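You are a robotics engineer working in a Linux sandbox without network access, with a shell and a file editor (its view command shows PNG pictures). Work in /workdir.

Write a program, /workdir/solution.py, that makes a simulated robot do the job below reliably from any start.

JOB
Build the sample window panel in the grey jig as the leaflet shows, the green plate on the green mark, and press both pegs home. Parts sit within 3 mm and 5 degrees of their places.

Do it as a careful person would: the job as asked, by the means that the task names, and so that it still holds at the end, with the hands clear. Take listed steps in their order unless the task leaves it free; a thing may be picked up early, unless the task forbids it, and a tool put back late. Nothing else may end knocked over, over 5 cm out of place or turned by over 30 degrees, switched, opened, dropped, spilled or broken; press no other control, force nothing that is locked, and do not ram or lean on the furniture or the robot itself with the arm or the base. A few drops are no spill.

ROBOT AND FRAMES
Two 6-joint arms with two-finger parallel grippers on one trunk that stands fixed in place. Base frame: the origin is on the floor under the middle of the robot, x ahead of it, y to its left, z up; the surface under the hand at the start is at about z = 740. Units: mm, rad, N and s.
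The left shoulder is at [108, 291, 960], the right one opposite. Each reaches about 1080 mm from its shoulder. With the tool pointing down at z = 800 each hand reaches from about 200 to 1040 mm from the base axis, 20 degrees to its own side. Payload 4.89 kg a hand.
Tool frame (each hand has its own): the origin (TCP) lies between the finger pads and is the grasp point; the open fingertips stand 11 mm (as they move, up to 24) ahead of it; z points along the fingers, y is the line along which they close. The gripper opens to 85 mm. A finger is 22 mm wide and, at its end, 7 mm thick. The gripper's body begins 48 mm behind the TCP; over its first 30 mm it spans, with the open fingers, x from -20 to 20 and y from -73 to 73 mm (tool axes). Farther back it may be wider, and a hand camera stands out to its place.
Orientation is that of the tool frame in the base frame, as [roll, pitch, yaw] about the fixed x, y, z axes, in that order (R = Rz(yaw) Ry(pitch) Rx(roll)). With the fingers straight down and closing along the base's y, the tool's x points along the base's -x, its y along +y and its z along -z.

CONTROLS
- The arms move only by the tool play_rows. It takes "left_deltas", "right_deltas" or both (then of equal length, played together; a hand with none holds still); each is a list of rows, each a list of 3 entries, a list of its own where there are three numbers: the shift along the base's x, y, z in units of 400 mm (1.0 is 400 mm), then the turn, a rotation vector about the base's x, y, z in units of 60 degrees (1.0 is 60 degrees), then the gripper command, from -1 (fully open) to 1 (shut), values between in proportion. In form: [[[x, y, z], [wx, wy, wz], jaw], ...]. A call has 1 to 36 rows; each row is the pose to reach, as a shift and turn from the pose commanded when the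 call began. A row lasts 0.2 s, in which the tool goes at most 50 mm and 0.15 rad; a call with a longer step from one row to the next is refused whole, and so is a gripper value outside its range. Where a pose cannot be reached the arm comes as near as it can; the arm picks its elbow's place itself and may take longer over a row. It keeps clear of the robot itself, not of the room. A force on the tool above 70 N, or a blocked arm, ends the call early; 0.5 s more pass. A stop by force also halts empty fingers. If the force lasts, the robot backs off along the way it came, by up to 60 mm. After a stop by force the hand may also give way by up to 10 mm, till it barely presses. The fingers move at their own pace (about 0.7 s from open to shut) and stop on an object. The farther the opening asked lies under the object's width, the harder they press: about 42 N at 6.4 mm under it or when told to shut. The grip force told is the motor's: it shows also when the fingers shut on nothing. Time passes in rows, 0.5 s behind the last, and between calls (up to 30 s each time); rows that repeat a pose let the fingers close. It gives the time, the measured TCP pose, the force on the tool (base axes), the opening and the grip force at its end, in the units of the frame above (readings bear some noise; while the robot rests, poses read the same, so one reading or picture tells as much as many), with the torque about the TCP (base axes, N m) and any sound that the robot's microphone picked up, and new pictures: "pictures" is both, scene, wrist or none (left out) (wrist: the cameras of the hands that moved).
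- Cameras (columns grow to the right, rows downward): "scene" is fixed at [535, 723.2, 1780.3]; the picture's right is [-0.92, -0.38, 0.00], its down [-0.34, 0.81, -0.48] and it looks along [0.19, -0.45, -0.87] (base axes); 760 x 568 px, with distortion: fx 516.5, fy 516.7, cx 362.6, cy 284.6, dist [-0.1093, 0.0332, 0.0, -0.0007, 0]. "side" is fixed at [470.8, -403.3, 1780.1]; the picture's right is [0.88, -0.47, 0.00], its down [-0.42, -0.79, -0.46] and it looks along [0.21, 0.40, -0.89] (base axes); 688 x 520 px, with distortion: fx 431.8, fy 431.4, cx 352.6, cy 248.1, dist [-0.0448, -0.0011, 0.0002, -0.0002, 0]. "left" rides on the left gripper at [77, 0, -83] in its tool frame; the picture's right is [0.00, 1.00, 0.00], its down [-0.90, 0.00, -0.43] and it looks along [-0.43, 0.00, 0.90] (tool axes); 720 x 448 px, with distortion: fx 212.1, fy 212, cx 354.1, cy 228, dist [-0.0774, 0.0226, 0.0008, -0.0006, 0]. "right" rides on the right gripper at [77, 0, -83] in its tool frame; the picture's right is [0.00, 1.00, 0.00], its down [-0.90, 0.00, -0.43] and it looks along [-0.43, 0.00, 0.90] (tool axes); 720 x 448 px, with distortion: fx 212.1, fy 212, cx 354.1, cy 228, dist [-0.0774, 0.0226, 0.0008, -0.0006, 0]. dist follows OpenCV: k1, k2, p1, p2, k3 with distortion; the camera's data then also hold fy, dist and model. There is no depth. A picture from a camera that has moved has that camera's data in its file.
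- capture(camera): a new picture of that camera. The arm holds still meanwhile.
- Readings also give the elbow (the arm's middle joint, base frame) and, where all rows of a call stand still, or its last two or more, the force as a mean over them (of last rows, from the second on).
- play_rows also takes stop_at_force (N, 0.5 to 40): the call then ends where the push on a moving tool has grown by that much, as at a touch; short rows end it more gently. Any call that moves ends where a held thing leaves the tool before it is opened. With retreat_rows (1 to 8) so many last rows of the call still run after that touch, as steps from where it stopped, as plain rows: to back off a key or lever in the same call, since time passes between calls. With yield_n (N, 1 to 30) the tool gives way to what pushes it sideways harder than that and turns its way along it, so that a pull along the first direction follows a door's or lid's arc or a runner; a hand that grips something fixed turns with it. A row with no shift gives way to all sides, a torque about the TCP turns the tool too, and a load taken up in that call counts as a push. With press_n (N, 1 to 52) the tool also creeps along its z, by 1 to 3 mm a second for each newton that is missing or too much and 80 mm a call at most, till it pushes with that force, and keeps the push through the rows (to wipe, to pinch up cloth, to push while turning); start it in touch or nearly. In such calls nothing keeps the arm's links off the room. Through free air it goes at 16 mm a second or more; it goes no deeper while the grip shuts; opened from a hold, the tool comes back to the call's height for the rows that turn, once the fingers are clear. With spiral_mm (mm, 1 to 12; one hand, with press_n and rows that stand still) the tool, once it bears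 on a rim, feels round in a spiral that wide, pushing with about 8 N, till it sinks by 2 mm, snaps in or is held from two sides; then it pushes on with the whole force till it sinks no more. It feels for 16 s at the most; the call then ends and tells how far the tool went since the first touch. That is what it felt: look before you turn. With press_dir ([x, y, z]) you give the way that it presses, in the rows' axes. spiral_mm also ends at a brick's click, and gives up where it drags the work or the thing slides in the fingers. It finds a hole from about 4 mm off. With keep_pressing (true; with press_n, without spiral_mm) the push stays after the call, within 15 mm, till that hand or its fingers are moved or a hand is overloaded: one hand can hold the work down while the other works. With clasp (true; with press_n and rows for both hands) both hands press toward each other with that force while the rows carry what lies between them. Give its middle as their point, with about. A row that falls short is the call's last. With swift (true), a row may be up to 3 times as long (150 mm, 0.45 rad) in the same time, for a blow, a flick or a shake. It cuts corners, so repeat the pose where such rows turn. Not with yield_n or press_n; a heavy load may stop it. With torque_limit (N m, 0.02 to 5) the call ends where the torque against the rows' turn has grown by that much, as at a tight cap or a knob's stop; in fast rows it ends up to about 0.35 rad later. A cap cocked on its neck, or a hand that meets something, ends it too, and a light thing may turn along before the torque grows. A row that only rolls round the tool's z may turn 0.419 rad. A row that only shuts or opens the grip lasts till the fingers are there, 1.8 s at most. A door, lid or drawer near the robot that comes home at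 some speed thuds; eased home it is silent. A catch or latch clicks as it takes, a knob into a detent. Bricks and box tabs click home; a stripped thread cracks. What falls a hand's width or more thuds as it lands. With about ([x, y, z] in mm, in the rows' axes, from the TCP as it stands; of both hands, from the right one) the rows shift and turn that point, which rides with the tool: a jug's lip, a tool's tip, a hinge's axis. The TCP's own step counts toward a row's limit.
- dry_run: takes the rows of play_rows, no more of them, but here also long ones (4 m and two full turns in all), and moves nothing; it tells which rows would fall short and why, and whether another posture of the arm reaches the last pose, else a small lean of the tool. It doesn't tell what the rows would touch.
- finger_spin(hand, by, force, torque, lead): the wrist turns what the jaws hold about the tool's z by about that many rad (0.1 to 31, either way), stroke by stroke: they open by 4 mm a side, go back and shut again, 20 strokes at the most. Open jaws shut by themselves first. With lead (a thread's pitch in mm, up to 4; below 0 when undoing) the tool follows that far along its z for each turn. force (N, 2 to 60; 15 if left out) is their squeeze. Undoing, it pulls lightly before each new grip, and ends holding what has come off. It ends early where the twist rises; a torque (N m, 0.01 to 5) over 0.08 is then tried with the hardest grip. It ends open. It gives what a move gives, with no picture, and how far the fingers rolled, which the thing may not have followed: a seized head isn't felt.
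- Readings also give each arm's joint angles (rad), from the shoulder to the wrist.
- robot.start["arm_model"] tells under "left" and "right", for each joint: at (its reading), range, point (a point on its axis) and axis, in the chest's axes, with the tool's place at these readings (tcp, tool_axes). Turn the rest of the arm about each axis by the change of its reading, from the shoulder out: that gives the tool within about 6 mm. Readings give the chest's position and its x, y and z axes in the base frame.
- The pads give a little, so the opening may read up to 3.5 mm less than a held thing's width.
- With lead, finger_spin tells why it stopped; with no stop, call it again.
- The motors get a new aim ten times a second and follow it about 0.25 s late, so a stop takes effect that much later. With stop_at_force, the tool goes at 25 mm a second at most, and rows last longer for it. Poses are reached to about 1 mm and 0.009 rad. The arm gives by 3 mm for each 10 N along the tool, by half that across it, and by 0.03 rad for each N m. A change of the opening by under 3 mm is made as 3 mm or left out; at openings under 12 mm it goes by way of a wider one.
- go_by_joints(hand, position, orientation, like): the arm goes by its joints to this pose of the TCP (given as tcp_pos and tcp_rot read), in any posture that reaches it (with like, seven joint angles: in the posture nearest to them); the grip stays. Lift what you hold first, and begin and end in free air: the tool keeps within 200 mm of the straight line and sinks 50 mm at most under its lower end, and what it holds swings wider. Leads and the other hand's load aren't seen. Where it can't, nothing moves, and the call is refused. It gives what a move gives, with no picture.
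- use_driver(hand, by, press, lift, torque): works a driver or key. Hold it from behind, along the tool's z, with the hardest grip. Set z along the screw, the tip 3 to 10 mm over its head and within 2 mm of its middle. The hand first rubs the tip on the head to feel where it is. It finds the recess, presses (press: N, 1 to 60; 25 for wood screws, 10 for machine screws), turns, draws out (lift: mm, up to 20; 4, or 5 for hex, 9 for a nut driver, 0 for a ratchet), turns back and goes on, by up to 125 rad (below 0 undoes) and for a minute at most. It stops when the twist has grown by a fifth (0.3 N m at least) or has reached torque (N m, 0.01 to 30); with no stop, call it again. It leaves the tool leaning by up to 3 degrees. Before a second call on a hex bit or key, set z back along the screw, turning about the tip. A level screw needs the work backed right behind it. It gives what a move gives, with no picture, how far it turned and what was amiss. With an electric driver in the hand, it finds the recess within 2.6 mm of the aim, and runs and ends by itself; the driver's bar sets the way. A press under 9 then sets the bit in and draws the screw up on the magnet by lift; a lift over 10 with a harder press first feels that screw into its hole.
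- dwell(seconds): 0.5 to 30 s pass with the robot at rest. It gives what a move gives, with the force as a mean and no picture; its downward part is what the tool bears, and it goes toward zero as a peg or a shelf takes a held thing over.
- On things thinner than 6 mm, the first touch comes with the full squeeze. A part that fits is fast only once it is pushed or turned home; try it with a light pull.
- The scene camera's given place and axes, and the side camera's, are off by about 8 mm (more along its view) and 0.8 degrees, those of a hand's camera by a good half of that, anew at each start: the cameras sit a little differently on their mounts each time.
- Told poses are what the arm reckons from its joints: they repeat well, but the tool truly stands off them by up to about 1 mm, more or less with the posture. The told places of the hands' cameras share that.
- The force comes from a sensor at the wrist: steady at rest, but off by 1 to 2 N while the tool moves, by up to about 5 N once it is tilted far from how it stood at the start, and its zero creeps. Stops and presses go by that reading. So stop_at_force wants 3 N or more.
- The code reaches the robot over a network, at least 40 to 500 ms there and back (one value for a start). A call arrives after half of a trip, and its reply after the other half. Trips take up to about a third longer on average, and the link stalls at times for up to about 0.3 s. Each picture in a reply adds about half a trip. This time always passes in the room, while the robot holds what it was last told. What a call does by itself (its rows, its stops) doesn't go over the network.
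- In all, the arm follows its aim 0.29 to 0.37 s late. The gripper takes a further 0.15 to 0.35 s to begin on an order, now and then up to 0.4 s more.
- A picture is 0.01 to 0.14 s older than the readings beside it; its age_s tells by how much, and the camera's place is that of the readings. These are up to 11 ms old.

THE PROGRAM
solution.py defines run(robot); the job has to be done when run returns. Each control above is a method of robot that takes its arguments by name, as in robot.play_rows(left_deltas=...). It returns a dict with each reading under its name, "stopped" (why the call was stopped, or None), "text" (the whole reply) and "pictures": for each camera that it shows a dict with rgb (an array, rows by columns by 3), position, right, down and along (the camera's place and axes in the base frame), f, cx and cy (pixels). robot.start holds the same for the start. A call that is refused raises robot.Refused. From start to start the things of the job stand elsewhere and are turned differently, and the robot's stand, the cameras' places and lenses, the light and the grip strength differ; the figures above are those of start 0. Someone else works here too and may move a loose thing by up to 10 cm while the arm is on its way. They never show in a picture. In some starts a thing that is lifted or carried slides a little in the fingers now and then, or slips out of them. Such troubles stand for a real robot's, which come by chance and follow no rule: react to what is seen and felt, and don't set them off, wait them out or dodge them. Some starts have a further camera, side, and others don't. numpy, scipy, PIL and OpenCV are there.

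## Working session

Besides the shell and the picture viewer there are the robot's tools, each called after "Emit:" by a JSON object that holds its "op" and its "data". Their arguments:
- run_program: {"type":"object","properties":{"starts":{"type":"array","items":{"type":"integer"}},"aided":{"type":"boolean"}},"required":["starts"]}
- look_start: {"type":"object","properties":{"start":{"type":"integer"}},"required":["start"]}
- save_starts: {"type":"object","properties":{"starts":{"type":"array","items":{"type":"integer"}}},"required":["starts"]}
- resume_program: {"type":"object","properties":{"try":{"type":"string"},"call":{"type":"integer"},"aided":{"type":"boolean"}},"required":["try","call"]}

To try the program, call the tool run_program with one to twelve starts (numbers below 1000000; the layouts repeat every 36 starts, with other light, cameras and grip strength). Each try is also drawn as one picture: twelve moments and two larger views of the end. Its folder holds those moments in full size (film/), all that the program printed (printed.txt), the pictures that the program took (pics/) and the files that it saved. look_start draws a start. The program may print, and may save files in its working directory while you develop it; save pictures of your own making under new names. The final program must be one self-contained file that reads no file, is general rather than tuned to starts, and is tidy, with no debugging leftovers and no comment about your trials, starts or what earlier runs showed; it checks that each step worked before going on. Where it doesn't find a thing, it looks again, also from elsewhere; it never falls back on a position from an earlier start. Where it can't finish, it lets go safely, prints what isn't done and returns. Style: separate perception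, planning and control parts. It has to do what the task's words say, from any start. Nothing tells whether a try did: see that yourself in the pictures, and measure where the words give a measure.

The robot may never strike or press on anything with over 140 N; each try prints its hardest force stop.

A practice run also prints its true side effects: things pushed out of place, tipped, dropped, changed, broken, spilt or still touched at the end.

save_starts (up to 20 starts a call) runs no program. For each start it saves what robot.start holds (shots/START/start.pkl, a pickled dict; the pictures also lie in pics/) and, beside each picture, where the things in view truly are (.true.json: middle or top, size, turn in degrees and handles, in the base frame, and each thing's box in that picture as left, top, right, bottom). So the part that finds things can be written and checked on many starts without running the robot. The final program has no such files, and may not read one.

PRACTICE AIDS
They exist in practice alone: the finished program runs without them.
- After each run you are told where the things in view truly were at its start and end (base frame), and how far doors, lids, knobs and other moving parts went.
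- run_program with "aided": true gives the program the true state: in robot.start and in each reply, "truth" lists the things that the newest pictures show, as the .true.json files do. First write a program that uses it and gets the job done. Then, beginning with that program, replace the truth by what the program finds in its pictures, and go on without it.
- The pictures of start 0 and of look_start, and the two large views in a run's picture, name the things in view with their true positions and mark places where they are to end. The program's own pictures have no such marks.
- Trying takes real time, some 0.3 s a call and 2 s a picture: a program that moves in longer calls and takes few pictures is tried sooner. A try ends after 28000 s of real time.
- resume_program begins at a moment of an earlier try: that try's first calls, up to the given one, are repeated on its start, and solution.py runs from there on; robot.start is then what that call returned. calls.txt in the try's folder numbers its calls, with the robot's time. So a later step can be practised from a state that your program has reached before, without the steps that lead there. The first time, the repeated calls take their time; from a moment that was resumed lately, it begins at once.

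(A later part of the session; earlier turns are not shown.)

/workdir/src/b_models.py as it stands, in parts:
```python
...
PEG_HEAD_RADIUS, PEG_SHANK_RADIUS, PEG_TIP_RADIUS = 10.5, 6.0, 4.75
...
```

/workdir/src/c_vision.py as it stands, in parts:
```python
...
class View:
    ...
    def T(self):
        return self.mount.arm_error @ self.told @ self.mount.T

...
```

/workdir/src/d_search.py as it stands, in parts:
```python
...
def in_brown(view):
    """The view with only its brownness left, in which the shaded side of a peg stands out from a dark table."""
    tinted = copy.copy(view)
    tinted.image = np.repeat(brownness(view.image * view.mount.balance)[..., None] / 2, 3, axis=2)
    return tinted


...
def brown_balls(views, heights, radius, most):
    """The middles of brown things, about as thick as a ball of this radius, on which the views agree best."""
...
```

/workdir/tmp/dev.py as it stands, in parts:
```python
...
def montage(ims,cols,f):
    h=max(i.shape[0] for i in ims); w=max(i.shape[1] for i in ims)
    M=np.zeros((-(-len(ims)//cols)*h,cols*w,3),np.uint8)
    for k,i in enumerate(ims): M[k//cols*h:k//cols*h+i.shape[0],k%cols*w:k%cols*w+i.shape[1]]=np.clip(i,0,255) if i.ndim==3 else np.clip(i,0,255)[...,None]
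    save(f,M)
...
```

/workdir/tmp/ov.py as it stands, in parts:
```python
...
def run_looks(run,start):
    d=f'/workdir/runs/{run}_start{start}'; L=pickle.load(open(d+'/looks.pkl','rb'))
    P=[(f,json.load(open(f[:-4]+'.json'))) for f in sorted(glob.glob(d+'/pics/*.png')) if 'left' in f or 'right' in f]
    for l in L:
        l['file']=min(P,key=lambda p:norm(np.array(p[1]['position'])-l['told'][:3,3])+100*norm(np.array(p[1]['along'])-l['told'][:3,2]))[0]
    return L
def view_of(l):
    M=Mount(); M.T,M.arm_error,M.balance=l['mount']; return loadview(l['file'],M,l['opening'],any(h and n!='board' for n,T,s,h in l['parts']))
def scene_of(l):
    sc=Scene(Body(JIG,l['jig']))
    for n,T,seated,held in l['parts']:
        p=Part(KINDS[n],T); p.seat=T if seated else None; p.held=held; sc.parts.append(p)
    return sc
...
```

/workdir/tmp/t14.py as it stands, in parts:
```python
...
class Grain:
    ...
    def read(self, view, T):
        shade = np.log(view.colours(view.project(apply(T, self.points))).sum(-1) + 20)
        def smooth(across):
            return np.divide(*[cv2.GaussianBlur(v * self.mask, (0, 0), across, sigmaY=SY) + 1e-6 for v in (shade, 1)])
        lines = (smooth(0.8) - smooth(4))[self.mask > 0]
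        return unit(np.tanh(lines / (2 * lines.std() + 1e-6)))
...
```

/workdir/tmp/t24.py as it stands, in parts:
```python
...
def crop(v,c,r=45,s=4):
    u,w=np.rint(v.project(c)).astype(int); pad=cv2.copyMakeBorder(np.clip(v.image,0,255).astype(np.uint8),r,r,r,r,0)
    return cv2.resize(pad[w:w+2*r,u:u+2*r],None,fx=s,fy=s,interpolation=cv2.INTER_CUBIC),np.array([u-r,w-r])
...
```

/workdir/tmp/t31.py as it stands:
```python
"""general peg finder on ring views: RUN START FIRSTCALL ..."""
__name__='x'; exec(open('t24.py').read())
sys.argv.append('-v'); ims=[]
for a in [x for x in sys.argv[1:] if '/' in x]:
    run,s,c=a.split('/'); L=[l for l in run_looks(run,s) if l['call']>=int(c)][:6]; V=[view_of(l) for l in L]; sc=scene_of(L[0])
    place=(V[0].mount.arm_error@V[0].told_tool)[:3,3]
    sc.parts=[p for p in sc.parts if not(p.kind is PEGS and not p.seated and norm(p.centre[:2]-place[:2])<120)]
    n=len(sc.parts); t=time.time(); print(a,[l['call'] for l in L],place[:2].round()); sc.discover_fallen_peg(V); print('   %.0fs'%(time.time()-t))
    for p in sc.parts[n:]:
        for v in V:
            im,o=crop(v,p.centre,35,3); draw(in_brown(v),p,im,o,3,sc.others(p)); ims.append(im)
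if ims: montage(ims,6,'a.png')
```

```bash
cd /workdir; cat src/e_scene.py src/d_search.py
```

```text
# ======================================================================================
# Perception: what is known of the bench
# ======================================================================================

Kind = namedtuple("Kind", "name shape material count")
SOLE = Kind("sole plate", PLATE, "green", 1)
HEAD = Kind("head plate", PLATE, "pine", 1)
STUDS = Kind("stud", STUD, "pine", 2)
TRIMMERS = Kind("trimmer", TRIMMER, "pine", 2)
BLOCKS = Kind("insulation block", BLOCK, "brown", 2)
SHEATHING = Kind("board", BOARD, "pine", 1)
PEGS = Kind("peg", PEG, "brown", 2)
PEG_STAND = Kind("peg stand", STAND, "pine", 1)
BEAMS = SOLE, HEAD, STUDS, TRIMMERS, BLOCKS

CRISP_EDGES = ("top", "hole", "rim", "label", "mark")  # those that no shadow blurs
BATTEN_HEIGHT = 32.0
PANEL_HEIGHT = TIMBER_HEIGHT + BOARD_THICKNESS


class Part(Body):
    def __init__(self, kind, T):
        super().__init__(kind.shape, T)
        self.kind, self.seat = kind, None  # seat: the one in which it has been found to lie home

    @property
    def seated(self):
        return self.seat is not None

    @property
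    def centre(self):
        return self.T[:3, 3]


def is_level(shape, T):
    """Whether a part lies the way it does on the table at the start."""
    return T[2, 2] > (0.95 if shape is PEG else 0.9993)


def lying(shape, T):
    """The pose of a part that lies level over a pose on some surface."""
    return T @ (PEG_LYING if shape is PEG else pose(Z * shape.size[2] / 2))


def footing(shape, T):
    """The pose on its surface of a part that lies level."""
    return T @ inv(lying(shape, np.eye(4)))


def nearest_views(views, body, count=4):
    """The views that show most of a body, and largest."""
    def worth(view):
        shown = len(visible_edges(body, view, tags=CRISP_EDGES)[0])
        return shown * max(unit(view.eye - body.T[:3, 3])[2], 0) / norm(view.eye - body.T[:3, 3])
    return sorted(views, key=worth, reverse=True)[:count]


class Scene:
    def __init__(self, jig):
        self.jig, self.parts = jig, []
        self.failed_picks = []  # tool poses at which the fingers got no hold

    @property
    def floor_z(self):
        return self.jig.T[2, 3]

    @property
    def table_z(self):
        return self.floor_z - JIG_THICKNESS

    @property
    def bodies(self):
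        return [self.jig] + self.parts

    def others(self, part):
        return [body for body in self.bodies if body is not part]

    @property
    def bench(self):
        """The x and y ranges in which parts may lie."""
        x, y = self.jig.T[:2, 3]
        return (x - 380, x + 470), (y - 700, y + 700)

    def surfaces(self, kind):
        """The heights at which a part of this kind may lie, the usual one first."""
        others = {SHEATHING: [self.table_z, self.floor_z + TIMBER_HEIGHT], PEGS: [self.floor_z, self.floor_z + PANEL_HEIGHT]}.get(kind, [self.floor_z])
        return [self.table_z + BATTEN_HEIGHT * (kind is SHEATHING)] + others

    def seated(self, *kinds):
        return [part for part in self.parts if part.seated and (part.kind in kinds or not kinds)]

    def loose(self, *kinds):
        return [part for part in self.parts if not part.seated and (part.kind in kinds or not kinds)]

    def missing(self, kind):
        return kind.count - sum(part.kind is kind for part in self.parts)

    def is_stray(self, part):
        """Whether a loose part has fallen over, or onto the jig or another part."""
        return not is_level(part.shape, part.T) or footing(part.shape, part.T)[2, 3] > self.surfaces(part.kind)[0] + 5

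    def neighbours(self, part):
        """The loose beams that leave no room for a finger beside a part, the nearest first."""
        gaps = {other: box_distance(part.shape.boxes, apply(inv(part.T) @ other.T, other.shape.bulk)).min()
                for other in self.loose(*BEAMS) if other is not part}
        return sorted((other for other in gaps if gaps[other] < 45), key=gaps.get)

    def discover(self, kind, views, area=None, surface=None):
        """Adds those parts of a kind that lie level in the views and that are not known yet."""
        surface, size = surface or self.surfaces(kind)[0], kind.shape.size
        if kind is PEGS:
            guesses = PlaneMap(views, surface + 10, area or self.bench, brownness, self.parts).pegs(8)
        else:
            plane = PlaneMap(views, surface + size[2], area or self.bench, woodiness, self.parts)
            guesses = plane.boards(2) if kind is SHEATHING else plane.rectangles(*size[:2], 5)
        for guess in guesses:
            part = Part(kind, lying(kind.shape, flat_pose(*guess[:2, 3], surface, yaw_of(guess))))
            if self.missing(kind) and self.has_room_for(part):
                near = nearest_views(views, part)
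                if self.refit(part, near, 6) and self.material(part, near) == kind.material and self.has_room_for(part):
                    self.parts.append(part)

    def has_room_for(self, part):
        """Whether a part can be where it seems to be, without lying within something known."""
        low, high = part.shape.boxes[:, :1], part.shape.boxes[:, 1:]
        core = low + (high - low) * grid(*[[0.25, 0.5, 0.75]] * 3)
        return np.mean(self.depth_of(apply(part.T, core.reshape(-1, 3))) > 1) < 0.2

    def depth_of(self, points):
        """How deep each point lies in the table or in a known thing; below zero where it is clear of all."""
        depth = self.table_z - points[:, 2]
        for body in self.bodies + [Body(LEAFLET, self.jig.T)]:
            local = apply(inv(body.T), points)
            near = box_distance(body.shape.hull, local) < 10
            depth[near] = np.maximum(depth[near], -box_distance(body.shape.boxes, local[near]))
        return depth

    def discover_fallen(self, kind, views, place):
        """Adds a part that may lie any way up and lean on others. Straight edges that belong to nothing known give the lead."""
        shape, maps = kind.shape, [EdgeMap(view, 5) for view in views]
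        samples = shape.samples[::len(shape.samples) // 70]
        leads, guesses = [], []
        for ends in lines_in_space(maps, self.table_z + np.r_[0:170:5.0, 170:310:10.0], place, 340):
            points = np.linspace(*ends, 5)
            known = np.median(self.depth_of(points)) > -4
            if len(leads) < 14 and not known and all(norm(np.cross(points - a, unit(b - a)), axis=1).max() > 4 for a, b in leads):
                leads.append(ends)
                poses = poses_along(shape, ends)
                inner = surface_points(shape.hull, 50) @ poses[:, :3, :3].transpose(0, 2, 1) + poses[:, None, :3, 3]
                depths = self.depth_of(inner.reshape(-1, 3)).reshape(len(poses), -1).max(1)
                poses = poses[(depths < 8) & (depths > -20)]
                if len(poses):
                    scores = mean_support(np.concatenate([edges.support(samples, poses) for edges in maps], axis=1), 30)
                    guesses += [(poses[i], scores[i]) for i in np.argsort(-scores)[:20]]
        trials = []
        for guess in best_apart(*map(np.array, zip(*guesses)), shape, 6, 12) if guesses else []:
            rough = Body(shape, guess)
            fit_pose(rough, views, [8, 8, 8, 0.1, 0.05, 0.05], (6, 4, 3), self.bodies)
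            for turn in (np.eye(4), HALF_TURN)[:1 + (shape in (PLATE, STUD))]:
                part = Part(kind, rough.T @ turn)
                share = fit_pose(part, views, [5, 5, 5, 0.1, 0.03, 0.03], (4, 3, 2), self.bodies)
                trials.append((share * (self.material(part, views) == kind.material) * self.has_room_for(part), part))
        _dbg[:] = leads, guesses, trials
        share, part = max(trials, key=lambda trial: trial[0], default=(0, None))
        log("   fallen", kind.name, round(share, 2), part and show(part.T))
        if share > 0.55:
            self.parts.append(part)

    def examine(self, part, views):
        """Finds out how a beam or board is tilted, and which face of a plate bears the hole: one that shows none is down."""
        fit_pose(part, views, [8, 8, 8, 0.1, 0.05, 0.05], (6, 4, 3, 2), self.bodies)
        if part.shape is PLATE:
            poses = sorted((part.T, part.T @ END_OVER_END), key=lambda T: T[2, 2])
            down, up = (fit_pose(Body(PLATE, T), views, [1, 1, 0.5, 1e-3, 1e-3, 1e-3], (3, 2), self.others(part), ("hole",))
                        for T in poses)
            part.T = poses[int(up > max(down, 0.45))]
            log("   hole shares", down, up)
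        self.refit(part, views, 4)
        log("   found", part.kind.name, show(part.T))

    def discover_standing(self, seat, view):
        """Adds a peg that stands in its hole, upright or leaning."""
        head = find_ring(PEG_FACE, apply(seat, -X * (PEG.end + 15)), view, (8, 8))
        if head is not None and self.missing(PEGS):
            axis = unit(apply(seat, X * (PEG.neck + BOARD_THICKNESS / 2)) - head)
            peg = Part(PEGS, peg_pose(head + axis * PEG.end, axis))
            if self.material(peg, [view]) == PEGS.material:
                self.parts.append(peg)

    def discover_fallen_peg(self, views):
        """Adds a peg that may lean or stand any way up. Its head gives the lead."""
        axes = [Z, -Z] + [unit(offset + Z * rise) for offset in circle(1, 8) for rise in (-0.2, 0.7)]
        tinted, trials = [in_brown(view) for view in views], []
        for head in brown_balls(views, self.table_z + np.arange(5, 130, 2.0), PEG_HEAD_RADIUS - 1.5, 8):
            for axis in axes if self.depth_of(head[None])[0] < -3 else []:
                peg = Part(PEGS, peg_pose(head + axis * (PEG.end - PEG_HEAD / 2), axis))
                if self.has_room_for(peg):
                    share = fit_pose(peg, tinted, [5, 5, 5, 0.5, 0.5, 0.5], (8, 5, 3, 3), self.bodies)
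                    trials.append((share * self.has_room_for(peg), peg))
        share, peg = max(trials, key=lambda trial: trial[0], default=(0, None))
        log("   fallen peg", len(trials), np.sort([t[0] for t in trials])[::-1][:6].round(2).tolist(), peg and show(peg.T))
        if share > 0.65:
            peg.T = peg_pose(peg.centre, peg.T[:3, 0])
            self.parts.append(peg)

    def review(self, views, place, wanted):
        """Brings what is known of the loose parts round a place up to date, and looks there for a wanted kind."""
        kinds = [wanted]
        for part in self.loose():
            near = box_distance(part.shape.hull, apply(inv(part.T), [place]))[0] < 170
            if near and not self.find_again(part, nearest_views(views, part)):
                self.parts.remove(part)
                kinds.append(part.kind)
        for kind in kinds:
            known = len(self.parts)
            for surface in self.surfaces(kind):
                if self.missing(kind):
                    self.discover(kind, views, [(value - 300, value + 300) for value in place[:2]], surface)
            if kind is not PEGS:
                if self.missing(kind):
                    self.discover_fallen(kind, views, place)
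                for part in self.parts[known:]:
                    self.examine(part, views)

    @staticmethod
    def material(part, views):
        """What the face of a part that is turned up seems to be made of."""
        if part.kind is PEGS:
            spots = patch(part, (-15, 12), (-2, 2), 5) if is_level(PEG, part.T) else patch(part, (-PEG.end,) * 2, (-6, 6), 0)
            return material_of(median_colour(views, spots))
        axis, half = np.abs(part.T[2, :3]).argmax(), part.shape.size / 2
        points = grid(np.linspace(0.4, 0.8, 7) if part.kind is SHEATHING else np.linspace(0.2, 0.4, 7),
                      *[np.linspace(-0.3, 0.3, 4)] * 2) * half
        points[:, axis] = half[axis] * np.sign(part.T[2, axis])
        return material_of(median_colour(views, apply(part.T, points)[None]))

    def refit(self, part, views, reach=8, widely=False):
        """Fits a loose part anew, where it may have been shifted a little. Tells whether the views show it there."""
        guesses, level = [part.T], is_level(part.shape, part.T)
        if level and part.shape in (PLATE, STUD, PEG):
            guesses.append(lying(part.shape, footing(part.shape, part.T) @ HALF_TURN))
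        if widely:
            guesses = [shifted(T, offset) for T in guesses for offset in circle(9, 8)]
        doubt = [10, 10, 1.0, 0.003, 0.003, 0.1] if level else [6, 6, 1.5, 0.02, 0.01, 0.06]
        trials, reaches = [Body(part.shape, T) for T in guesses], (reach, reach / 2, 3, 2)
        if part.kind is PEGS:  # a round thing has a soft outline
            views = [in_brown(view) for view in views]
            reaches = np.maximum(reaches, 3 * views[0].focal[0] / norm(views[0].eye - part.centre))
        shares = [fit_pose(trial, views, doubt, reaches, self.others(part), CRISP_EDGES if level else None) for trial in trials]
        if max(shares) < (0.62 if level else 0.5) + 0.12 * widely:
            return False
        part.T = trials[np.argmax(shares)].T
        if level:
            foot = footing(part.shape, part.T)
            surface = min(self.surfaces(part.kind), key=lambda z: abs(z - foot[2, 3]))
            if abs(surface - foot[2, 3]) < 4:
                part.T = lying(part.shape, flat_pose(*foot[:2, 3], surface, yaw_of(foot)))
        return True

    def find_again(self, part, views):
        if part.kind in BEAMS and is_level(part.shape, part.T):
            part.T = part.T @ pose(X * slid_by(part, views))
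        return self.refit(part, views) or self.refit(part, views, widely=True)

    def refit_seated(self, part, seat, views, flat):
        """Measures a part that has been put into a seat, and may be known to lie flat. Tells whether the views show it."""
        trial = Body(part.shape, seat)
        doubt = [3, 3, 0.2, 0.001, 0.001, 0.02] if flat else [3, 3, 3, 0.004, 0.03, 0.02]
        seen = fit_pose(trial, views, doubt, (8, 5, 3, 2, 2), self.others(part), CRISP_EDGES) > 0.6
        part.T = trial.T if seen else seat
        return seen
# ======================================================================================
# Perception: searching the bench
# ======================================================================================

JIG_GREY = np.array([0.945, 1.0, 1.055])


def colours_at(view, points):
    """Balanced colours that a view shows at a two-dimensional array of points; NaN where it shows none."""
    pixels = view.project(points)
    colours = view.colours(pixels) * view.mount.balance
    colours[~view.shows(pixels) | (unit(view.eye - points)[..., 2] < 0.5)] = np.nan
    return colours


def patch(body, x, y, z, count=7):
    """A grid of points on a body."""
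    return apply(body.T, grid(np.linspace(*x, count), np.linspace(*y, count), [z]))[None]


def median_colour(views, points):
    colours = np.concatenate([colours_at(view, points).reshape(-1, 3) for view in views])
    colours = colours[np.isfinite(colours[:, 0])]
    return np.median(colours, axis=0) if len(colours) else np.zeros(3)


def balance_colours(mount, views, jig):
    grey = median_colour(views, patch(jig, (-90, 90), (-110, 110), 0))
    mount.balance = (mount.balance * JIG_GREY * grey.mean() / grey).astype(np.float32)


def hues(colours):
    """How warm and how green colours are."""
    red, green, blue = np.moveaxis(colours, -1, 0)
    total = red + green + blue + 10
    return (red - blue) / total, (green - red) / total


def material_of(colour):
    warm, green = hues(colour)
    if green > 0.025:
        return "green" if warm > 0.02 else "paint"
    if warm > 0.15 and green < -0.07:
        return "brown"
    return "pine" if warm > 0.015 else "other"


def woodiness(colours):
    """Brightness, dimmed where the colour is too cool for wood or cork."""
    return colours.max(-1) * np.clip((hues(colours)[0] + 0.02) / 0.04, 0.3, 1)


def greenness(colours):
    return 600 * np.clip(hues(colours)[1], 0, 0.3)


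def brownness(colours):
    warm, green = hues(colours)
    return 1200 * np.clip(np.minimum(warm, -1.6 * green) - 0.04, 0, 0.12)


def in_brown(view):
    """The view with only its brownness left, in which the shaded side of a peg stands out from a dark table."""
    tinted = copy.copy(view)
    tinted.image = np.repeat(brownness(view.image * view.mount.balance)[..., None] / 2, 3, axis=2)
    return tinted


class PlaneMap:
    """What all views agree on in a level plane: each cell holds the lowest value that any of them shows."""

    def __init__(self, views, z, area, feature, known=(), cell=2.5):
        self.corner, self.cell, self.z = np.array([area[0][0], area[1][0]]), cell, z
        xs, ys = np.arange(*area[0], cell), np.arange(*area[1], cell)
        points = np.stack(np.broadcast_arrays(xs[:, None], ys[None, :], z), -1)
        cells, values = points.reshape(-1, 3), np.full(points[..., 0].size, np.nan, np.float32)
        taller = [body for body in known if body.T[2, 3] > z + 10]
        for view in views:
            seen = feature(colours_at(view, points)).ravel()
            for body in taller:
                shown, local = np.flatnonzero(seen < np.nan_to_num(values, nan=np.inf)), inv(body.T)
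                seen[shown[sight_blocked(body.shape.boxes, apply(local, view.eye), apply(local, cells[shown]))]] = np.nan
            values = np.fmin(values, seen)
        for body in known:
            values[box_distance(body.shape.boxes, apply(inv(body.T), cells)) < 3] = 0
        self.values = values.reshape(points.shape[:2])

    def search(self, inside, outside, spacing, most, turn_step=rad(3)):
        """Poses at which all inside strips are high and all outside strips low, best first.

        Strips are (x range, y range) in the frame of the thing sought, which may be turned by half a turn.
        """
        strips = [grid(*[np.linspace(*span, int(np.clip(np.ptp(span) / 8, 2, 8))) for span in strip])
                  for strip in inside + outside]
        starts, sizes = np.cumsum([0] + [len(s) for s in strips[:-1]]), np.array([len(s) for s in strips])
        samples = np.concatenate(strips)
        border = int(norm(samples, axis=1).max() / self.cell) + 2
        seen = np.pad(np.isfinite(self.values), border).astype(np.float32)
        values = np.pad(np.nan_to_num(self.values), border).astype(np.float32)
        solid = norm(samples[:starts[len(inside)]], axis=1).min() < 30
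        likely = cv2.blur(values, (5, 5)) > 45 if solid else np.pad(np.ones(self.values.shape, bool), border)
        rows, columns = np.nonzero(likely & (seen > 0))
        if not solid:
            rows, columns = (v[(rows % 2 == 0) & (columns % 2 == 0)] for v in (rows, columns))
        centres = rows * values.shape[1] + columns
        best, best_yaw = np.zeros(len(centres)), np.zeros(len(centres))
        for yaw in np.arange(0, np.pi, turn_step):
            offsets = np.rint(samples @ expm(Z * yaw)[:2, :2].T / self.cell).astype(int) @ [values.shape[1], 1]
            cells = centres[:, None] + offsets
            counts = np.add.reduceat(seen.ravel()[cells], starts, axis=1)
            means = np.add.reduceat(values.ravel()[cells], starts, axis=1) / np.maximum(counts, 1)
            high, low = means[:, :len(inside)], means[:, len(inside):]
            score = 0.7 * (high.min(1) - low.max(1)) + 0.3 * (high.mean(1) - low.mean(1))
            score = score / (high.mean(1) + 40) * ((counts / sizes).min(1) > 0.3)
            best, best_yaw = np.maximum(best, score), np.where(score > best, yaw, best_yaw)
        places = (np.c_[rows, columns] - border) * self.cell + self.corner
        found = []
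        while len(found) < most and len(best) and best.max() > 0.08:
            i = best.argmax()
            found.append(flat_pose(*places[i], self.z, best_yaw[i]))
            best[norm(places - places[i], axis=1) < spacing] = 0
        return found

    def rectangles(self, length, width, most):
        """Poses of bright rectangles of this size."""
        x, y = length / 2, width / 2
        cuts = np.linspace(-x + 5, x - 5, 5)
        inside = [((a, b), (-y + 9, y - 9)) for a, b in zip(cuts, cuts[1:])]
        inside += [((-x + 5, x - 5), (s * (y - 6), s * (y - 4))) for s in (-1, 1)]
        inside += [((s * (x - 8), s * (x - 4)), (-y + 6, y - 6)) for s in (-1, 1)]
        outside = [((-x, x), (s * (y + 4), s * (y + 8))) for s in (-1, 1)]
        outside += [((s * (x + 4), s * (x + 9)), (-y + 4, y - 4)) for s in (-1, 1)]
        return self.search(inside, outside, 30, most)

    def boards(self, most):
        inside = [((s * 70, s * 172), (-92, 92)) for s in (-1, 1)] + [((-60, 60), (s * 68, s * 93)) for s in (-1, 1)]
        outside = [((-170, 170), (s * 106, s * 112)) for s in (-1, 1)]
        outside += [((s * 186, s * 192), (-90, 90)) for s in (-1, 1)] + [((-48, 48), (-54, 54))]
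        return self.search(inside, outside, 40, most)

    def pegs(self, most):
        inside = [((x - 5, x + 5), (-2.5, 2.5)) for x in (-11, 0, 11)]
        outside = [((-20, 20), (s * 15, s * 19)) for s in (-1, 1)] + [((s * 26, s * 30), (-8, 8)) for s in (-1, 1)]
        return self.search(inside, outside, 20, most, rad(10))


def straight_edges(view):
    """The directions in which a view sees the two ends of each of its long straight edges."""
    found = cv2.createLineSegmentDetector().detect(np.clip(view.image.mean(2), 0, 255).astype(np.uint8))[0]
    ends = np.zeros((1, 2, 2)) if found is None else found.reshape(-1, 2, 2)
    sights = view.sights(ends)
    return sights[(norm(ends[:, 0] - ends[:, 1], axis=1) > 30) & view.shows(ends).all(1) & (sights[..., 2] < 0).all(1)]


def lines_in_space(maps, heights, centre, radius):
    """Straight edges near a place that several views agree on, as their two ends, the most telling first."""
    pairs, shares, lines = grid(heights, heights)[..., None], np.linspace(0.08, 0.92, 6)[:, None], []
    for own in maps:
        for sights in straight_edges(own.view):
            ends = own.view.eye + sights * (pairs - own.view.eye[2]) / sights[:, 2:]
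            ends = ends[(norm(ends[..., :2] - centre[:2], axis=2) < radius).all(1)]
            if len(ends):
                spans = ends[:, 1:] - ends[:, :1]
                support = mean_support(np.concatenate(
                    [other.at(apply(inv(other.view.T), ends[:, :1] + shares * spans), unit(spans) @ other.view.T[:3, :3])
                     for other in maps if other is not own], axis=1), 5)
                best = support.argmax()
                lines.append((support[best] ** 3 * np.sqrt(norm(spans[best])), ends[best]))
    return [ends for _, ends in sorted(lines, key=lambda line: -line[0])]


def poses_along(shape, ends):
    """Poses of a shape that put one of its lengthwise edges on a line. None of them is upside down."""
    length, along = norm(ends[1] - ends[0]), unit(ends[1] - ends[0])
    spare = max(shape.size[0] - length, 0) / 2 + 4
    slides, rolls, ways = grid(np.arange(-spare, spare + 1, 5.0), rad(np.arange(0, 360, 5)), [-1, 1]).T
    line = pose(ends.mean(0), expm(turn_between(X, along)))
    corners = np.c_[slides, ways * shape.size[1] / 2, np.full(len(ways), shape.size[2] / 2)]
    poses = line @ pose(rotation=expm(X * rolls[:, None])) @ pose(corners)
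    return np.where(poses[:, 2:3, 2:3] < 0, poses @ END_OVER_END, poses)


def brown_balls(views, heights, radius, most):
    """The middles of brown things, about as thick as a ball of this radius, on which the views agree best."""
    insides = [cv2.distanceTransform(np.uint8(in_brown(view).image[..., 0] > 30), cv2.DIST_L2, 5) for view in views]
    peaks = [np.argwhere((inside > 3) & (inside == cv2.dilate(inside, np.ones((9, 9)))))[:, ::-1] for inside in insides]
    points = [view.eye + sight * (heights[:, None] - view.eye[2]) / sight[2]
              for view, pixels in zip(views, peaks) if len(pixels) for sight in view.sights(pixels) if sight[2] < -0.3]
    points, agreement = np.reshape(points, (-1, 3)), []
    for view, inside in zip(views, insides):
        pixels = view.project(points)
        thickness = inside[view.cells(pixels)] * apply(inv(view.T), points)[:, 2] / view.focal[0]
        agreement.append(np.where(view.shows(pixels), np.clip(1 - 1.5 * abs(thickness / radius - 1), 0, 1), np.nan))
    scores, found = mean_support(np.transpose(agreement), 1), []
    while len(found) < most and scores.max(initial=0) > 0.25:
        found.append(points[scores.argmax()])
        scores[norm(points - found[-1], axis=1) < 2 * radius] = 0
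    return found


def find_ring(shape, centre, view, doubt):
    """The middle of a level ring that is expected near a point, or None. doubt is sideways and in height."""
    trials = []
    for start in grid([0, -0.8, 0.8], [0, -0.8, 0.8], [0]) * doubt[0]:
        ring = Body(shape, pose(centre + start))
        share = fit_pose(ring, [view], [doubt[0], *doubt, 1e-3, 1e-3, 1e-3], (6, 4, 3, 2))
        trials.append((share - norm(start) / 100, ring.T[:3, 3]))
    share, found = max(trials, key=lambda trial: trial[0])
    return found if share > 0.65 else None


def find_jig(views, floor_z):
    """The jig as these views show it, or None."""
    plane = PlaneMap(views, floor_z, ((300, 1150), (-500, 700)), greenness)
    best, best_share = None, 0.45
    for mark in plane.rectangles(200, 37, 3):
        for yaw in (0, np.pi):
            jig = Body(JIG, mark @ flat_pose(0, 0, 0, yaw) @ pose((0, -PLATE_AT, 0)))
            share = fit_pose(jig, views, [20, 20, 20, 0.02, 0.02, 0.1], (12, 8, 5, 3, 2))
            if share > best_share and len(visible_edges(jig, views[-1])[0]) > 150:
                best, best_share = jig, share
    return best


def calibrate(mount, views, jig):
    """Fits a hand camera's mount and the jig's pose to views of the jig from several sides."""
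    share = fit_pose(jig, views, [10, 10, 10, 1e-4, 1e-4, 0.05], (14, 10, 6, 4, 2, 2), mount=mount)
    balance_colours(mount, views, jig)
    return share
```

```bash
cd /workdir; cat src/n_skills.py
```

```text
# ======================================================================================
# Control: skills
# ======================================================================================

GIVE = 0.8  # mm for each N by which the foot of a held part yields


class NoWay(Trouble):
    """No free path to a pose was found."""


class Snag(Trouble):
    """A held part did not go into its seat."""


class NotHome(Trouble):
    """A part that was put into its seat is not right in it."""


class Skills:
    def __init__(self, robot):
        self.link = Link(robot)
        self.left, self.right = self.arms = Arm(self.link, "left"), Arm(self.link, "right")
        self.scene = None
        self.part, self.move = None, None  # what is being worked on

    # ---- moving about ----

    def park(self, arm):
        if norm(arm.aim[:3, 3] - parking(arm)[:3, 3]) > 20:
            self.go(arm, parking(arm))

    def go(self, arm, goal):
        if self.scene:
            rows = plan_route(self.scene, arm, arm.aim, goal, arm.opening, arm.held, arm.hold)
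        else:
            rows = arm.kinematics.line(arm.aim, goal)
        if rows is None:
            raise NoWay(f"the {arm.side} arm has no free way")
        if rows:
            arm.follow(rows)

    def travel(self, arm, goal):
        """Takes one hand to a pose, with the other out of its way."""
        self.park(self.right if arm is self.left else self.left)
        self.go(arm, goal)

    def look_from(self, arm, tool, room=20):
        """Takes a picture from a tool pose, or from as near to it as the hand comes freely."""
        tool = within_reach(arm, tool)
        while self.scene and arm_clearance(self.scene, arm, tool, arm.opening) < room:
            tool = within_reach(arm, shifted(tool, Z * 20))
        self.travel(arm, tool)
        return arm.look()

    def nearest_arm(self, point):
        """The arm that is nearest to a point, and the heading from its base to there."""
        arm = min(self.arms, key=lambda arm: norm(point - arm.kinematics.base))
        return arm, np.arctan2(*(point - arm.kinematics.base)[1::-1])

    # ---- taking and leaving ----

    def check_place(self, part, view):
        """Updates a loose part and its neighbours from a view, which has to show it. Tells how far off it was."""
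        before = part.centre
        if not self.scene.find_again(part, [view]):
            raise Trouble(f"the {part.kind.name} is not where it was")
        for other in self.scene.loose():
            if other is not part and is_level(other.shape, other.T) and norm(other.centre - part.centre) < 200:
                self.scene.refit(other, [view], 5)
        return norm(part.centre - before)

    def pick(self, move):
        """Takes a part from in front of the hand and lifts it."""
        arm, part, grasp = move.arm, move.part, move.grasp
        out, tool = way_out(part.T, grasp), part.T @ grasp.tool
        rise = max(apply(part.T, part.shape.bulk) @ out) + 12 - apply(tool, Z * finger_tip(grasp.width)) @ out
        arm.ask_opening(grasp.opening)
        arm.move(shifted(tool, out * rise))
        if self.check_place(part, arm.look()) > 12:
            raise Trouble(f"the {part.kind.name} has been moved")
        tool = part.T @ grasp.tool
        if norm(difference(shifted(tool, out * rise), arm.aim) * [1, 1, 1, 50, 50, 50]) > 2:
            arm.move(shifted(tool, out * rise))
        if arm.feel(tool, 8) and (arm.tool - tool)[:3, 3] @ out > 2.5:
            self.scene.failed_picks.append(tool)
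            raise Trouble(f"the fingers met something at the {part.kind.name}")
        arm.set_opening(0)
        log("   gripped", arm.opening, arm.reading("gripper_force"), arm.push)
        if not grasp.width - 4 < arm.opening < (grasp.width + 4 if move.final else grasp.opening - 2):
            arm.set_opening(grasp.opening)
            self.scene.failed_picks.append(tool)
            raise Trouble(f"the fingers did not close on the {part.kind.name}")
        arm.take(part, hold_of(grasp, inv(part.T) @ arm.tool))
        if part.kind is not PEGS and (move.final or is_level(part.shape, move.start)):
            view = arm.look()
            if part.kind in BEAMS and abs(slid_by(part, [view])) > 12:
                self.release(move)
                raise Trouble(f"the {part.kind.name} has been moved")
            arm.watch = HoldWatch(part, view, arm.pads) if move.final else None
        arm.move(shifted(arm.aim, Z * LIFT), 30)

    def release(self, move):
        arm, out = move.arm, way_out(move.part.T, move.grasp)
        arm.held = None
        arm.set_opening(move.grasp.width + 10)
        arm.move(shifted(arm.aim, out * LIFT), 30)

    def set_down(self, move):
        arm = move.arm
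        tool = move.goal @ inv(arm.hold)
        self.travel(arm, shifted(tool, Z * LIFT))
        arm.feel(shifted(tool, Z * 8), 5)
        arm.feel(shifted(arm.aim, -Z * 18), 4, 1.8)
        log("   set down", tool_error(arm, tool), arm.push)
        move.part.T = move.goal
        self.release(move)

    def press(self, point, force, rub=0.0):
        """Presses down on a point with the shut fingers, circling by rub. Tells how far above it they came to rest."""
        arm, heading = self.nearest_arm(point)
        tool = tool_pose(point + Z * finger_tip(0), heading)
        arm.ask_opening(0)
        self.travel(arm, shifted(tool, Z * 75))
        if arm.feel(shifted(tool, Z * 25), 4) or arm.feel(shifted(tool, -Z * 8), 4, 3):
            for _ in range(4):
                before = arm.tool[2, 3]
                arm.play([shifted(arm.aim, offset) for offset in circle(rub, 7)] + [arm.aim], press_n=force)
                log("      pressed", tool_error(arm, tool), arm.push)
                if before - arm.tool[2, 3] < 0.7:
                    break
        height = arm.tool[2, 3] - tool[2, 3]
        arm.move(shifted(arm.tool, Z * 60), 20)
        return height

    # ---- seating ----

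    def check_hold(self, arm):
        """Measures how the held part sits in the fingers; gives the angle by which it has swung there."""
        part, before = arm.held, arm.hold
        T = arm.watch.follow(arm.look(), part.T, arm.pads)
        if T is None:
            raise Trouble(f"the {part.kind.name} is not seen in the fingers")
        arm.take(part, inv(arm.tool) @ T)
        return abs(difference(arm.hold, before)[4])

    def guide(self, arm, poses, force=25):
        """Takes the held part through these poses. Tells whether it was stopped."""
        return bool(arm.play([T @ inv(arm.hold) for T in poses], stop_at_force=force))

    def slide(self, arm, start, way):
        """Slides the held part from a pose till it bears on a wall. Tells how far it was sent and where it first touched.

        A wall that belongs to a loose part gives way, so a light push counts too if it lasts.
        """
        touches = []
        for sent in np.arange(1.2, 9, 1.2):
            self.guide(arm, straight(arm.aim @ arm.hold, shifted(start, way * sent)))
            log("      slide", round(sent, 1), tool_error(arm), "F", arm.push @ _state["seat"][:3, :3])
            push = -arm.push @ way
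            touches = touches + [sent - push * GIVE] if push > 0.9 else []
            if push > 1.8 or len(touches) > 1:
                return sent, min(touches)
        raise Snag(f"the {arm.held.kind.name} met no wall")

    def enter(self, arm, entry, depth):
        """Starts the held part into its seat corner first, the way one does it by hand. Gives the seat as it was felt.

        The corner dips in well clear of the walls and is slid against the end wall. The other end follows and
        feels for its own wall; then both are slid against the side walls, and the part is righted.
        """
        lengthwise, sideways = entry.outward
        rise, roll, inside, aside = depth + 5, rad(14), -3.5, -4.0
        arm.move(entry.pose(inside, aside, -8, rise, roll) @ inv(arm.hold), 20)
        arm.follow([arm.aim] * 2)
        self.guide(arm, straight(arm.aim @ arm.hold, entry.pose(inside, aside, depth, rise, roll), 5, 1))
        sent, first = np.array(self.slide(arm, entry.pose(-1.5, aside, depth, rise, roll), lengthwise)) - 1.5
        self.guide(arm, straight(arm.aim @ arm.hold, entry.pose(sent, aside, depth, 0, roll), 4, 1))
        _, play = self.slide(arm, entry.pose(first, aside, depth, 0, roll), -lengthwise)
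        along = first - play / 2
        across = self.slide(arm, entry.pose(along, -2.5, depth, 0, roll), sideways)[1] - 2.5 + depth * np.tan(roll)
        self.guide(arm, straight(arm.aim @ arm.hold, entry.pose(along, across + 0.8, depth), 6, 2))
        log("      righted", round(first, 1), round(play, 1), round(across, 1), tool_error(arm), "F", arm.push @ _state["seat"][:3, :3])
        felt = shifted(entry.seat, lengthwise * along + sideways * (across - 0.6))
        self.guide(arm, straight(arm.aim @ arm.hold, shifted(felt, Z * (entry.rim - depth)), 1, 2))
        return felt

    def lower(self, arm, seat, heights):
        """Works the held part down to these heights over its seat, giving way to its side walls."""
        for height in heights:
            stopped = self.guide(arm, rocking(arm.aim @ arm.hold, shifted(seat, Z * height), arm.held.shape.size[0]), 20)
            log("      lowered", height, stopped, tool_error(arm), "F", arm.push @ _state["seat"][:3, :3])
            if self.check_hold(arm) * arm.held.shape.size[0] / 2 > 4 or stopped:
                raise Snag(f"the {arm.held.kind.name} has caught")
            push = arm.push @ seat[:3, 1]
            seat = seat @ pose(Y * np.clip(push - np.clip(push, -0.8, 0.8), -2, 2) * GIVE)
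        return seat

    def fit_beam(self, arm, seat, attempt):
        """Takes the held beam from over its seat down into it."""
        part = arm.held
        entry = Entry(part, seat, arm.kinematics.base)
        if attempt % 2:
            entry = Entry(part, seat, apply(seat, entry.corner * [-1, 1, 1]))
        last = max(release_height(part), 3)
        stages = [height for height in (entry.rim - 14, entry.rim - 36) if height > last + 4]
        felt = self.lower(arm, self.enter(arm, entry, (5.5, 7.0, 4.5)[attempt % 3]), stages + [last])
        if not release_height(part):
            arm.feel(shifted(felt, -Z * 4) @ inv(arm.hold), 7, 1.5)
        return seat

    def lay_board(self, arm, seat, attempt):
        arm.move(shifted(seat, Z * 16) @ inv(arm.hold), 20)
        arm.feel(shifted(seat, -Z * 4) @ inv(arm.hold), 3.5, 1.5)
        return seat

    def sight_hole(self, arm, seat):
        """Measures the held peg and the board's hole in one picture. Gives the peg's seat under that hole."""
        peg, mouth = arm.held, apply(seat, X * PEG.neck)
        over = shifted(seat, Z * (PEG_SHANK + 12)) @ inv(arm.hold)
        arm.move(shifted(over, -26 * unit(over[:3, 0] * [1, 1, 0])), 20)
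        arm.follow([arm.aim] * 2)
        view, face = arm.look(), apply(peg.T, -X * PEG.end)
        hole, head = find_ring(BOARD_HOLE, mouth, view, (4, 0.3)), find_ring(PEG_FACE, face, view, (4, 4))
        if head is None:
            raise Trouble("the peg is not seen in the fingers")
        log("      sighted", None if hole is None else (hole - mouth) @ flat(over), (head - face) @ flat(over), "misfit", board_misfit(self.scene, mouth) @ flat(over))
        sight = head - view.eye
        arm.take(peg, inv(arm.tool) @ shifted(peg.T, view.eye + sight * (face - view.eye)[2] / sight[2] - face))
        return seat if hole is None else shifted(seat, hole - mouth)

    def dab(self, arm, tool, reach):
        """Lowers the held peg through a tool pose till it bears. Tells how far under that pose it came to rest.

        It is lifted first, since dragging its tip would swing it round in the fingers.
        """
        above = shifted(tool, Z * 2.5)
        lifted = shifted(arm.aim, Z * max(above[2, 3] - arm.aim[2, 3], 0))
        arm.play([lifted] * 2 + arm.kinematics.line(lifted, above, 10) + [above])
        arm.feel(shifted(tool, -Z * reach), 5, 1.3)
        log("      dab", (arm.tool - tool)[:3, 3] @ flat(tool), arm.push @ flat(tool))
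        return tool[2, 3] - arm.tool[2, 3]

    def peg_takes(self, arm, tool):
        """Whether the held peg goes into the plate's hole from a tool pose at which it stands on the plate."""
        if self.dab(arm, tool, 8) < 1.8:
            return False
        arm.feel(shifted(tool, -Z * 14), 18, 1.5)
        log("      firm", (arm.tool - tool)[:3, 3] @ flat(tool), arm.push @ flat(tool))
        return tool[2, 3] - arm.tool[2, 3] > 5

    def start_peg(self, arm, seat, attempt):
        """Sets the held peg through the board's hole into the plate's. On the way it draws the board into line."""
        board, misfit = self.scene.seated(SHEATHING)[0], board_misfit(self.scene, seat[:3, 3])
        rim = shifted(self.sight_hole(arm, seat), Z * (PEG_SHANK + 3)) @ inv(arm.hold)
        beside = 12 * unit((board.centre - seat[:3, 3]) * [1, 1, 0])
        rim = shifted(rim, -Z * self.dab(arm, shifted(rim, beside), 12))
        through = next((offset for offset in dab_pattern(4.0) if self.dab(arm, shifted(rim, offset), 7) > 5), None)
        if through is None:
            raise Trouble("the peg did not find the board's hole")
        on_plate = shifted(rim, through + misfit - Z * BOARD_THICKNESS)
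        for offset in dab_pattern(4.4):
            if self.peg_takes(arm, shifted(on_plate, board_shift(self.scene, offset))):
                return shifted(seat, misfit)
        raise Trouble("the peg did not find the plate's hole")

    def seat(self, move):
        """Carries the held part to its seat, puts it in and lets it go. Gives the seat as it was found."""
        arm, part, seat = move.arm, move.part, move.goal
        put_in = {SHEATHING: self.lay_board, PEGS: self.start_peg}.get(part.kind, self.fit_beam)
        _state["seat"] = seat
        self.travel(arm, shifted(seat, Z * LIFT) @ inv(arm.hold))
        for attempt in range(3):
            if part.kind is not PEGS:
                self.check_hold(arm)
            if not can_release(self.scene, arm, part, move.grasp, seat, arm.hold, True):
                break
            try:
                part.T = seat = put_in(arm, seat, attempt)
                log("   down", tool_error(arm), arm.push)
                self.release(move)
                return seat
            except Snag as snag:
                log("SNAG", snag)
                arm.play(arm.kinematics.line(arm.aim, shifted(arm.aim, Z * (seat[2, 3] + LIFT + 15 - part.centre[2])), 10))
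        raise Trouble(f"the {part.kind.name} does not go in as it is held")

    # ---- checking ----

    def block_is_home(self, arm, block, seat):
        height = self.press(apply(seat, Z * BLOCK.size[2] / 2), 15)
        log("   block height", round(height, 1))
        block.T = shifted(seat, Z * height)
        return abs(height) < TOLERANCE

    def view_hole(self, seat):
        arm, heading = self.nearest_arm(seat[:3, 3])
        arm.ask_opening(85)
        return self.look_from(arm, aimed_at(seat[:3, 3], 185, heading))

    def peg_is_home(self, arm, peg, seat):
        """Presses a peg right down if it stands upright in its hole. One that binds is worked loose with a circling press."""
        face = apply(seat, -X * PEG.end)
        head = find_ring(PEG_FACE, face + Z * PEG_PROUD, self.view_hole(seat), (4, 8))
        log("   peg stands", None if head is None else head - face)
        if head is None or norm((head - face)[:2]) > 7:
            return False
        for force, rub in ((45, 0), (25, 3), (50, 0)):
            height = self.press(face, force, rub)
            log("   peg height", round(height, 1))
            peg.T = shifted(seat, Z * height)
            if abs(height) < 2 and not rub:
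                return True
        return False

    def view_jig(self, arm):
        """Two pictures of the frame, from far enough apart to tell heights well."""
        near, far = (apply(self.scene.jig.T, (0, y, TIMBER_HEIGHT)) for y in (-50, 50))
        pitch = next((p for p in rad([-15, -5, 5]) if arm.kinematics.reaches(aimed_at(far, 220, 0, p), 10)), rad(15))
        arm.ask_opening(85)
        return [self.look_from(arm, tool) for tool in (aimed_at(near, 220, 0, pitch + rad(25)), aimed_at(far, 220, 0, pitch))]

    def is_seen_home(self, part, seat, views, felt_down=False):
        """Measures a part in its seat. Unless an end stands clearly proud, it is taken to lie flat in there."""
        if not felt_down and self.scene.refit_seated(part, seat, views, False) and off_seat(part, seat)[:, 2].max() > 2.5:
            log("   proud", off_seat(part, seat).ravel())
            return False
        seen = self.scene.refit_seated(part, seat, views, True)
        log("   seated at", seen, show(inv(self.scene.jig.T) @ part.T), off_seat(part, seat).ravel())
        return seen and np.abs(off_seat(part, seat)).max() < TOLERANCE

    def timber_is_home(self, arm, part, seat):
        """Measures a beam or the board, closer if in doubt. One that seems to stand proud is pressed down and felt."""
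        if self.is_seen_home(part, seat, [arm.look()]) or self.is_seen_home(part, seat, self.view_jig(arm)):
            return True
        proud = off_seat(part, seat)[:, 2]
        for _ in range(3 if proud.max() > 2.5 else 0):
            heights = [self.press(end, 20) for end in ends_of(part.shape, seat)[np.argsort(-proud)]]
            log("   felt heights", np.round(heights, 1))
            if np.abs(heights).max() < 2:
                return self.is_seen_home(part, seat, self.view_jig(arm), felt_down=True)
        return False

    def confirm(self, arm, part, seat):
        """Makes sure that a part lies right in a seat."""
        self.part, part.seat = part, None
        if not {BLOCKS: self.block_is_home, PEGS: self.peg_is_home}.get(part.kind, self.timber_is_home)(arm, part, seat):
            raise NotHome(f"the {part.kind.name} is not home")
        part.seat = seat

    # ---- whole moves ----

    def transfer(self, move, plan):
        """Looks at a part from where it will be taken, plans anew from what is seen, and carries the move out."""
        def hover():
            return shifted(part.T @ move.grasp.tool, way_out(part.T, move.grasp) * LIFT)

        part = self.part = move.part
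        for _ in range(3):
            arm = move.arm
            arm.ask_opening(85 if is_level(part.shape, part.T) and part.kind is not PEGS else move.grasp.opening)
            self.check_place(part, self.look_from(arm, hover(), 0))
            move = self.move = plan(part)
            if not move:
                raise Trouble(f"no hand can take the {part.kind.name}")
            if move.arm is arm:
                break
        log("move", part.kind.name, gdesc(move), show(part.T))
        if norm(difference(hover(), move.arm.aim) * [1, 1, 1, 99, 99, 99]) > 25:
            self.travel(move.arm, hover())
        self.pick(move)
        if move.final:
            self.confirm(move.arm, part, self.seat(move))
        else:
            self.set_down(move)

    def back_off(self):
        """Raises the hands that are low, straight up."""
        for arm in self.arms:
            if arm.aim[2, 3] < self.scene.table_z + 170:
                arm.play(arm.kinematics.line(arm.aim, within_reach(arm, shifted(arm.aim, Z * 100), 2), 15))

    def put_aside(self):
        """Puts the held part down on a free place, or else back where it was, so that it can be taken anew."""
        arm, part, grasp = self.move[:3]
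        places = (place for turns in rests_of(part) for place in staging_places(self.scene, part, turns))
        usable = (place for place in places if (place @ inv(arm.hold))[2, 2] < -0.5
                  and can_release(self.scene, arm, part, grasp, place, arm.hold, False))
        self.set_down(self.move._replace(goal=next(usable, self.move.start)))
```

```bash
cd /workdir/tmp; timeout 550 python3 t31.py 023/35/502 023/22/406 023/22/474 023/22/548 024/42/446 024/42/603 2>&1 | tail -60
```

```text
023/35/502 [503, 505, 507, 509, 511, 513] [727. 247.]
   fallen peg 30 [0.58, 0.54, 0.52, 0.5, 0.5, 0.47] [899.79 -73.3  832.   -14.35 -21.71 -77.43]
   2s
023/22/406 [408, 410, 412, 414, 416, 418] [787. 538.]
   fallen peg 34 [0.96, 0.95, 0.62, 0.62, 0.62, 0.61] [886.01 475.06 749.09  10.59  11.88 -59.54]
   3s
023/22/474 [476, 478, 480, 482, 484, 486] [517. 177.]
   fallen peg 107 [0.96, 0.78, 0.74, 0.73, 0.72, 0.72] [497.12 204.47 749.18 -12.61  13.36  52.68]
   9s
023/22/548 [550, 552, 554, 556, 558, 560] [643. 173.]
   fallen peg 100 [0.86, 0.68, 0.67, 0.62, 0.62, 0.58] [ 725.97  231.23  838.79   -8.12   11.44 -155.  ]
   8s
024/42/446 [448, 450, 452, 454, 456, 458] [396. 131.]
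   fallen peg 89 [0.91, 0.67, 0.61, 0.61, 0.6, 0.55] [433.9   51.01 748.75  -4.43  11.01 -62.03]
   6s
024/42/603 [605, 607, 609, 611, 613, 615] [510. -15.]
   fallen peg 27 [0.68, 0.66, 0.6, 0.59, 0.57, 0.53] [778.9  384.21 768.42 -39.73 -50.9  174.55]
   2s
Traceback (most recent call last):
  File "/workdir/tmp/t31.py", line 11, in <module>
    im,o=crop(v,p.centre,35,3); draw(in_brown(v),p,im,o,3,sc.others(p)); ims.append(im)
         ~~~~^^^^^^^^^^^^^^^^^
  File "<string>", line 4, in crop
cv2.error: OpenCV(4.12.0) /io/opencv/modules/imgproc/src/resize.cpp:4208: error: (-215:Assertion failed) !ssize.empty() in function 'resize'
```

```bash
cd /workdir/tmp; cat t24.py; cat t20.py | head -60; cat > t32.py <<'EOF'
__name__='x'; exec(open('t24.py').read())
L=[l for l in run_looks('023','35') if l['call']>=502][:6]; V=[view_of(l) for l in L]; sc=scene_of(L[0])
P=np.array([725,267,759.]); ims=[]
for v in V:
    im,o=crop(v,P,35,3); ims.append(im)
for v in V:
    im,o=crop(in_brown(v),P,35,3); ims.append(im)
montage(ims,6,'a.png')
print(np.round(brown_balls(V, sc.table_z + np.arange(5, 130, 2.0), PEG_HEAD_RADIUS - 1.5, 8)))
print(sc.jig.T[:3,3], sc.table_z)
EOF
python3 t32.py
```

```text
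__name__='x'; exec(open('t20.py').read())
def crop(v,c,r=45,s=4):
    u,w=np.rint(v.project(c)).astype(int); pad=cv2.copyMakeBorder(np.clip(v.image,0,255).astype(np.uint8),r,r,r,r,0)
    return cv2.resize(pad[w:w+2*r,u:u+2*r],None,fx=s,fy=s,interpolation=cv2.INTER_CUBIC),np.array([u-r,w-r])
def draw(v,body,im,o,s=4,others=()):
    m=match_edges(body,v,2,others,None)
    if m is None: return
    e,_=edge_errors(body,m); px=v.project(apply(body.T,m['points']))
    for p,ee,w in zip(px,e,m['weight']): cv2.circle(im,tuple(np.rint((p-o+0.5)*s).astype(int)),2,(0,255,255) if abs(ee)<1 and w>0.15 else (255,0,0),-1)
if 'show' in sys.argv:
  ims=[]
  for s,c in ((23,555),(34,380),(35,636),(35,565),(30,529),(34,469)):
    l=min(run_looks('023',s),key=lambda l:abs(l['call']-c)); v=view_of(l); sc=scene_of(l)
    p=min(sc.loose(PEGS),key=lambda p:norm(p.centre-v.eye))
    a,o=crop(v,p.centre); b,_=crop(in_brown(v),p.centre); b=np.clip(b*3.,0,255).astype(np.uint8)
    t=Body(PEG,p.T); sh=fit_pose(t,[in_brown(v)],[10,10,1,.003,.003,.5],(8,4,3,2),sc.others(p),CRISP_EDGES); draw(in_brown(v),t,b,o,others=sc.others(p))
    cv2.putText(a,f'{s}/{c} {sh:.2f}',(5,20),0,.6,(255,255,0),2); ims+=[a,b]
  montage(ims,4,'a.png')
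if 'hand' in sys.argv:
  ims=[]
  for s,c in ((30,572),(30,537),(9,388),(34,423),(34,491),(22,498),(24,729),(24,671)):
    l=min(run_looks('023',s),key=lambda l:abs(l['call']-c)); M=Mount(); M.T,M.arm_error,M.balance=l['mount']; v=loadview(l['file'],M,l['opening'],False); sc=scene_of(l)
    p=[p for p in sc.parts if p.held][0]; face=apply(p.T,-X*PEG.end)
    a,o=crop(v,face,60,3); t=Body(PEG_FACE,pose(face)); 
    for q in v.project(apply(t.T,PEG_FACE.samples[:,0])): cv2.circle(a,tuple(np.rint((q-o+0.5)*3).astype(int)),1,(0,255,0),-1)
    h=find_ring(PEG_FACE,face,v,(4,6))
    if h is not None: draw(v,Body(PEG_FACE,pose(h)),a,o,3)
    cv2.putText(a,f'{s}/{c} {None if h is None else (h-face).round(1)}',(5,20),0,.5,(255,255,0),1); ims+=[a]
  montage(ims,4,'a.png')
if 'at' in sys.argv:
  ims=[]
  for a_ in sys.argv[2:]:
    s,c=map(int,a_.split('/'))
    l=min(run_looks('023',s),key=lambda l:abs(l['call']-c)); v=view_of(l); sc=scene_of(l)
    p=min(sc.loose(PEGS),key=lambda p:norm(p.centre-v.eye))
    a,o=crop(v,p.centre); b,_=crop(in_brown(v),p.centre); b=np.clip(b*3.,0,255).astype(np.uint8)
    t=Body(PEG,p.T); sh=fit_pose(t,[in_brown(v)],[10,10,1,.003,.003,.5],(8,4,3,2),sc.others(p),CRISP_EDGES); draw(in_brown(v),t,b,o,others=sc.others(p))
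    cv2.putText(a,f'{s}/{c} {sh:.2f}',(5,20),0,.6,(255,255,0),2); ims+=[a,b]
  montage(ims,4,'a.png')
__name__='x'; exec(open('ov.py').read())
class A: pass
def arms_of(start):
    S=pickle.load(open(f'../shots/{int(start)%36}/start.pkl','rb')); arms=[]
    for side in('left','right'):
        a=A(); a.side=side; a.kinematics=Kinematics(S['arm_model'][side],np.array(S['chest position'])); a.held=None; a.opening=85; a.aim=tool_pose(np.array([420,540,1050])*a.kinematics.mirror); arms.append(a)
    return arms
def gdesc(m):
    G=m.grasp.tool; z=G[:3,2]; y=G[:3,1]; tip=G[:3,3]+z*finger_tip(m.grasp.width)
    return '%s%s c%.1f'%(m.arm.side[0].upper(),'' if m.final else '*',m.grasp.cost)+' (s%.0f p%.0f r%.0f d%.0f)'%(tip[0],np.degrees(np.arcsin(z[0])),np.degrees(np.arcsin(y[2])),m.part.shape.size[2]/2-tip[2])
def scene_at(run,start,call): return scene_of([l for l in run_looks(run,start) if l['call']>=call][0])
[[989. 246. 746.]
 [989. 268. 748.]
 [961. 568. 750.]
 [981. 260. 782.]
 [989.  47. 748.]
 [989.  69. 750.]
 [898. -67. 822.]
 [891. 515. 752.]]
[729.15  58.67 758.59] 740.5931773207429
```

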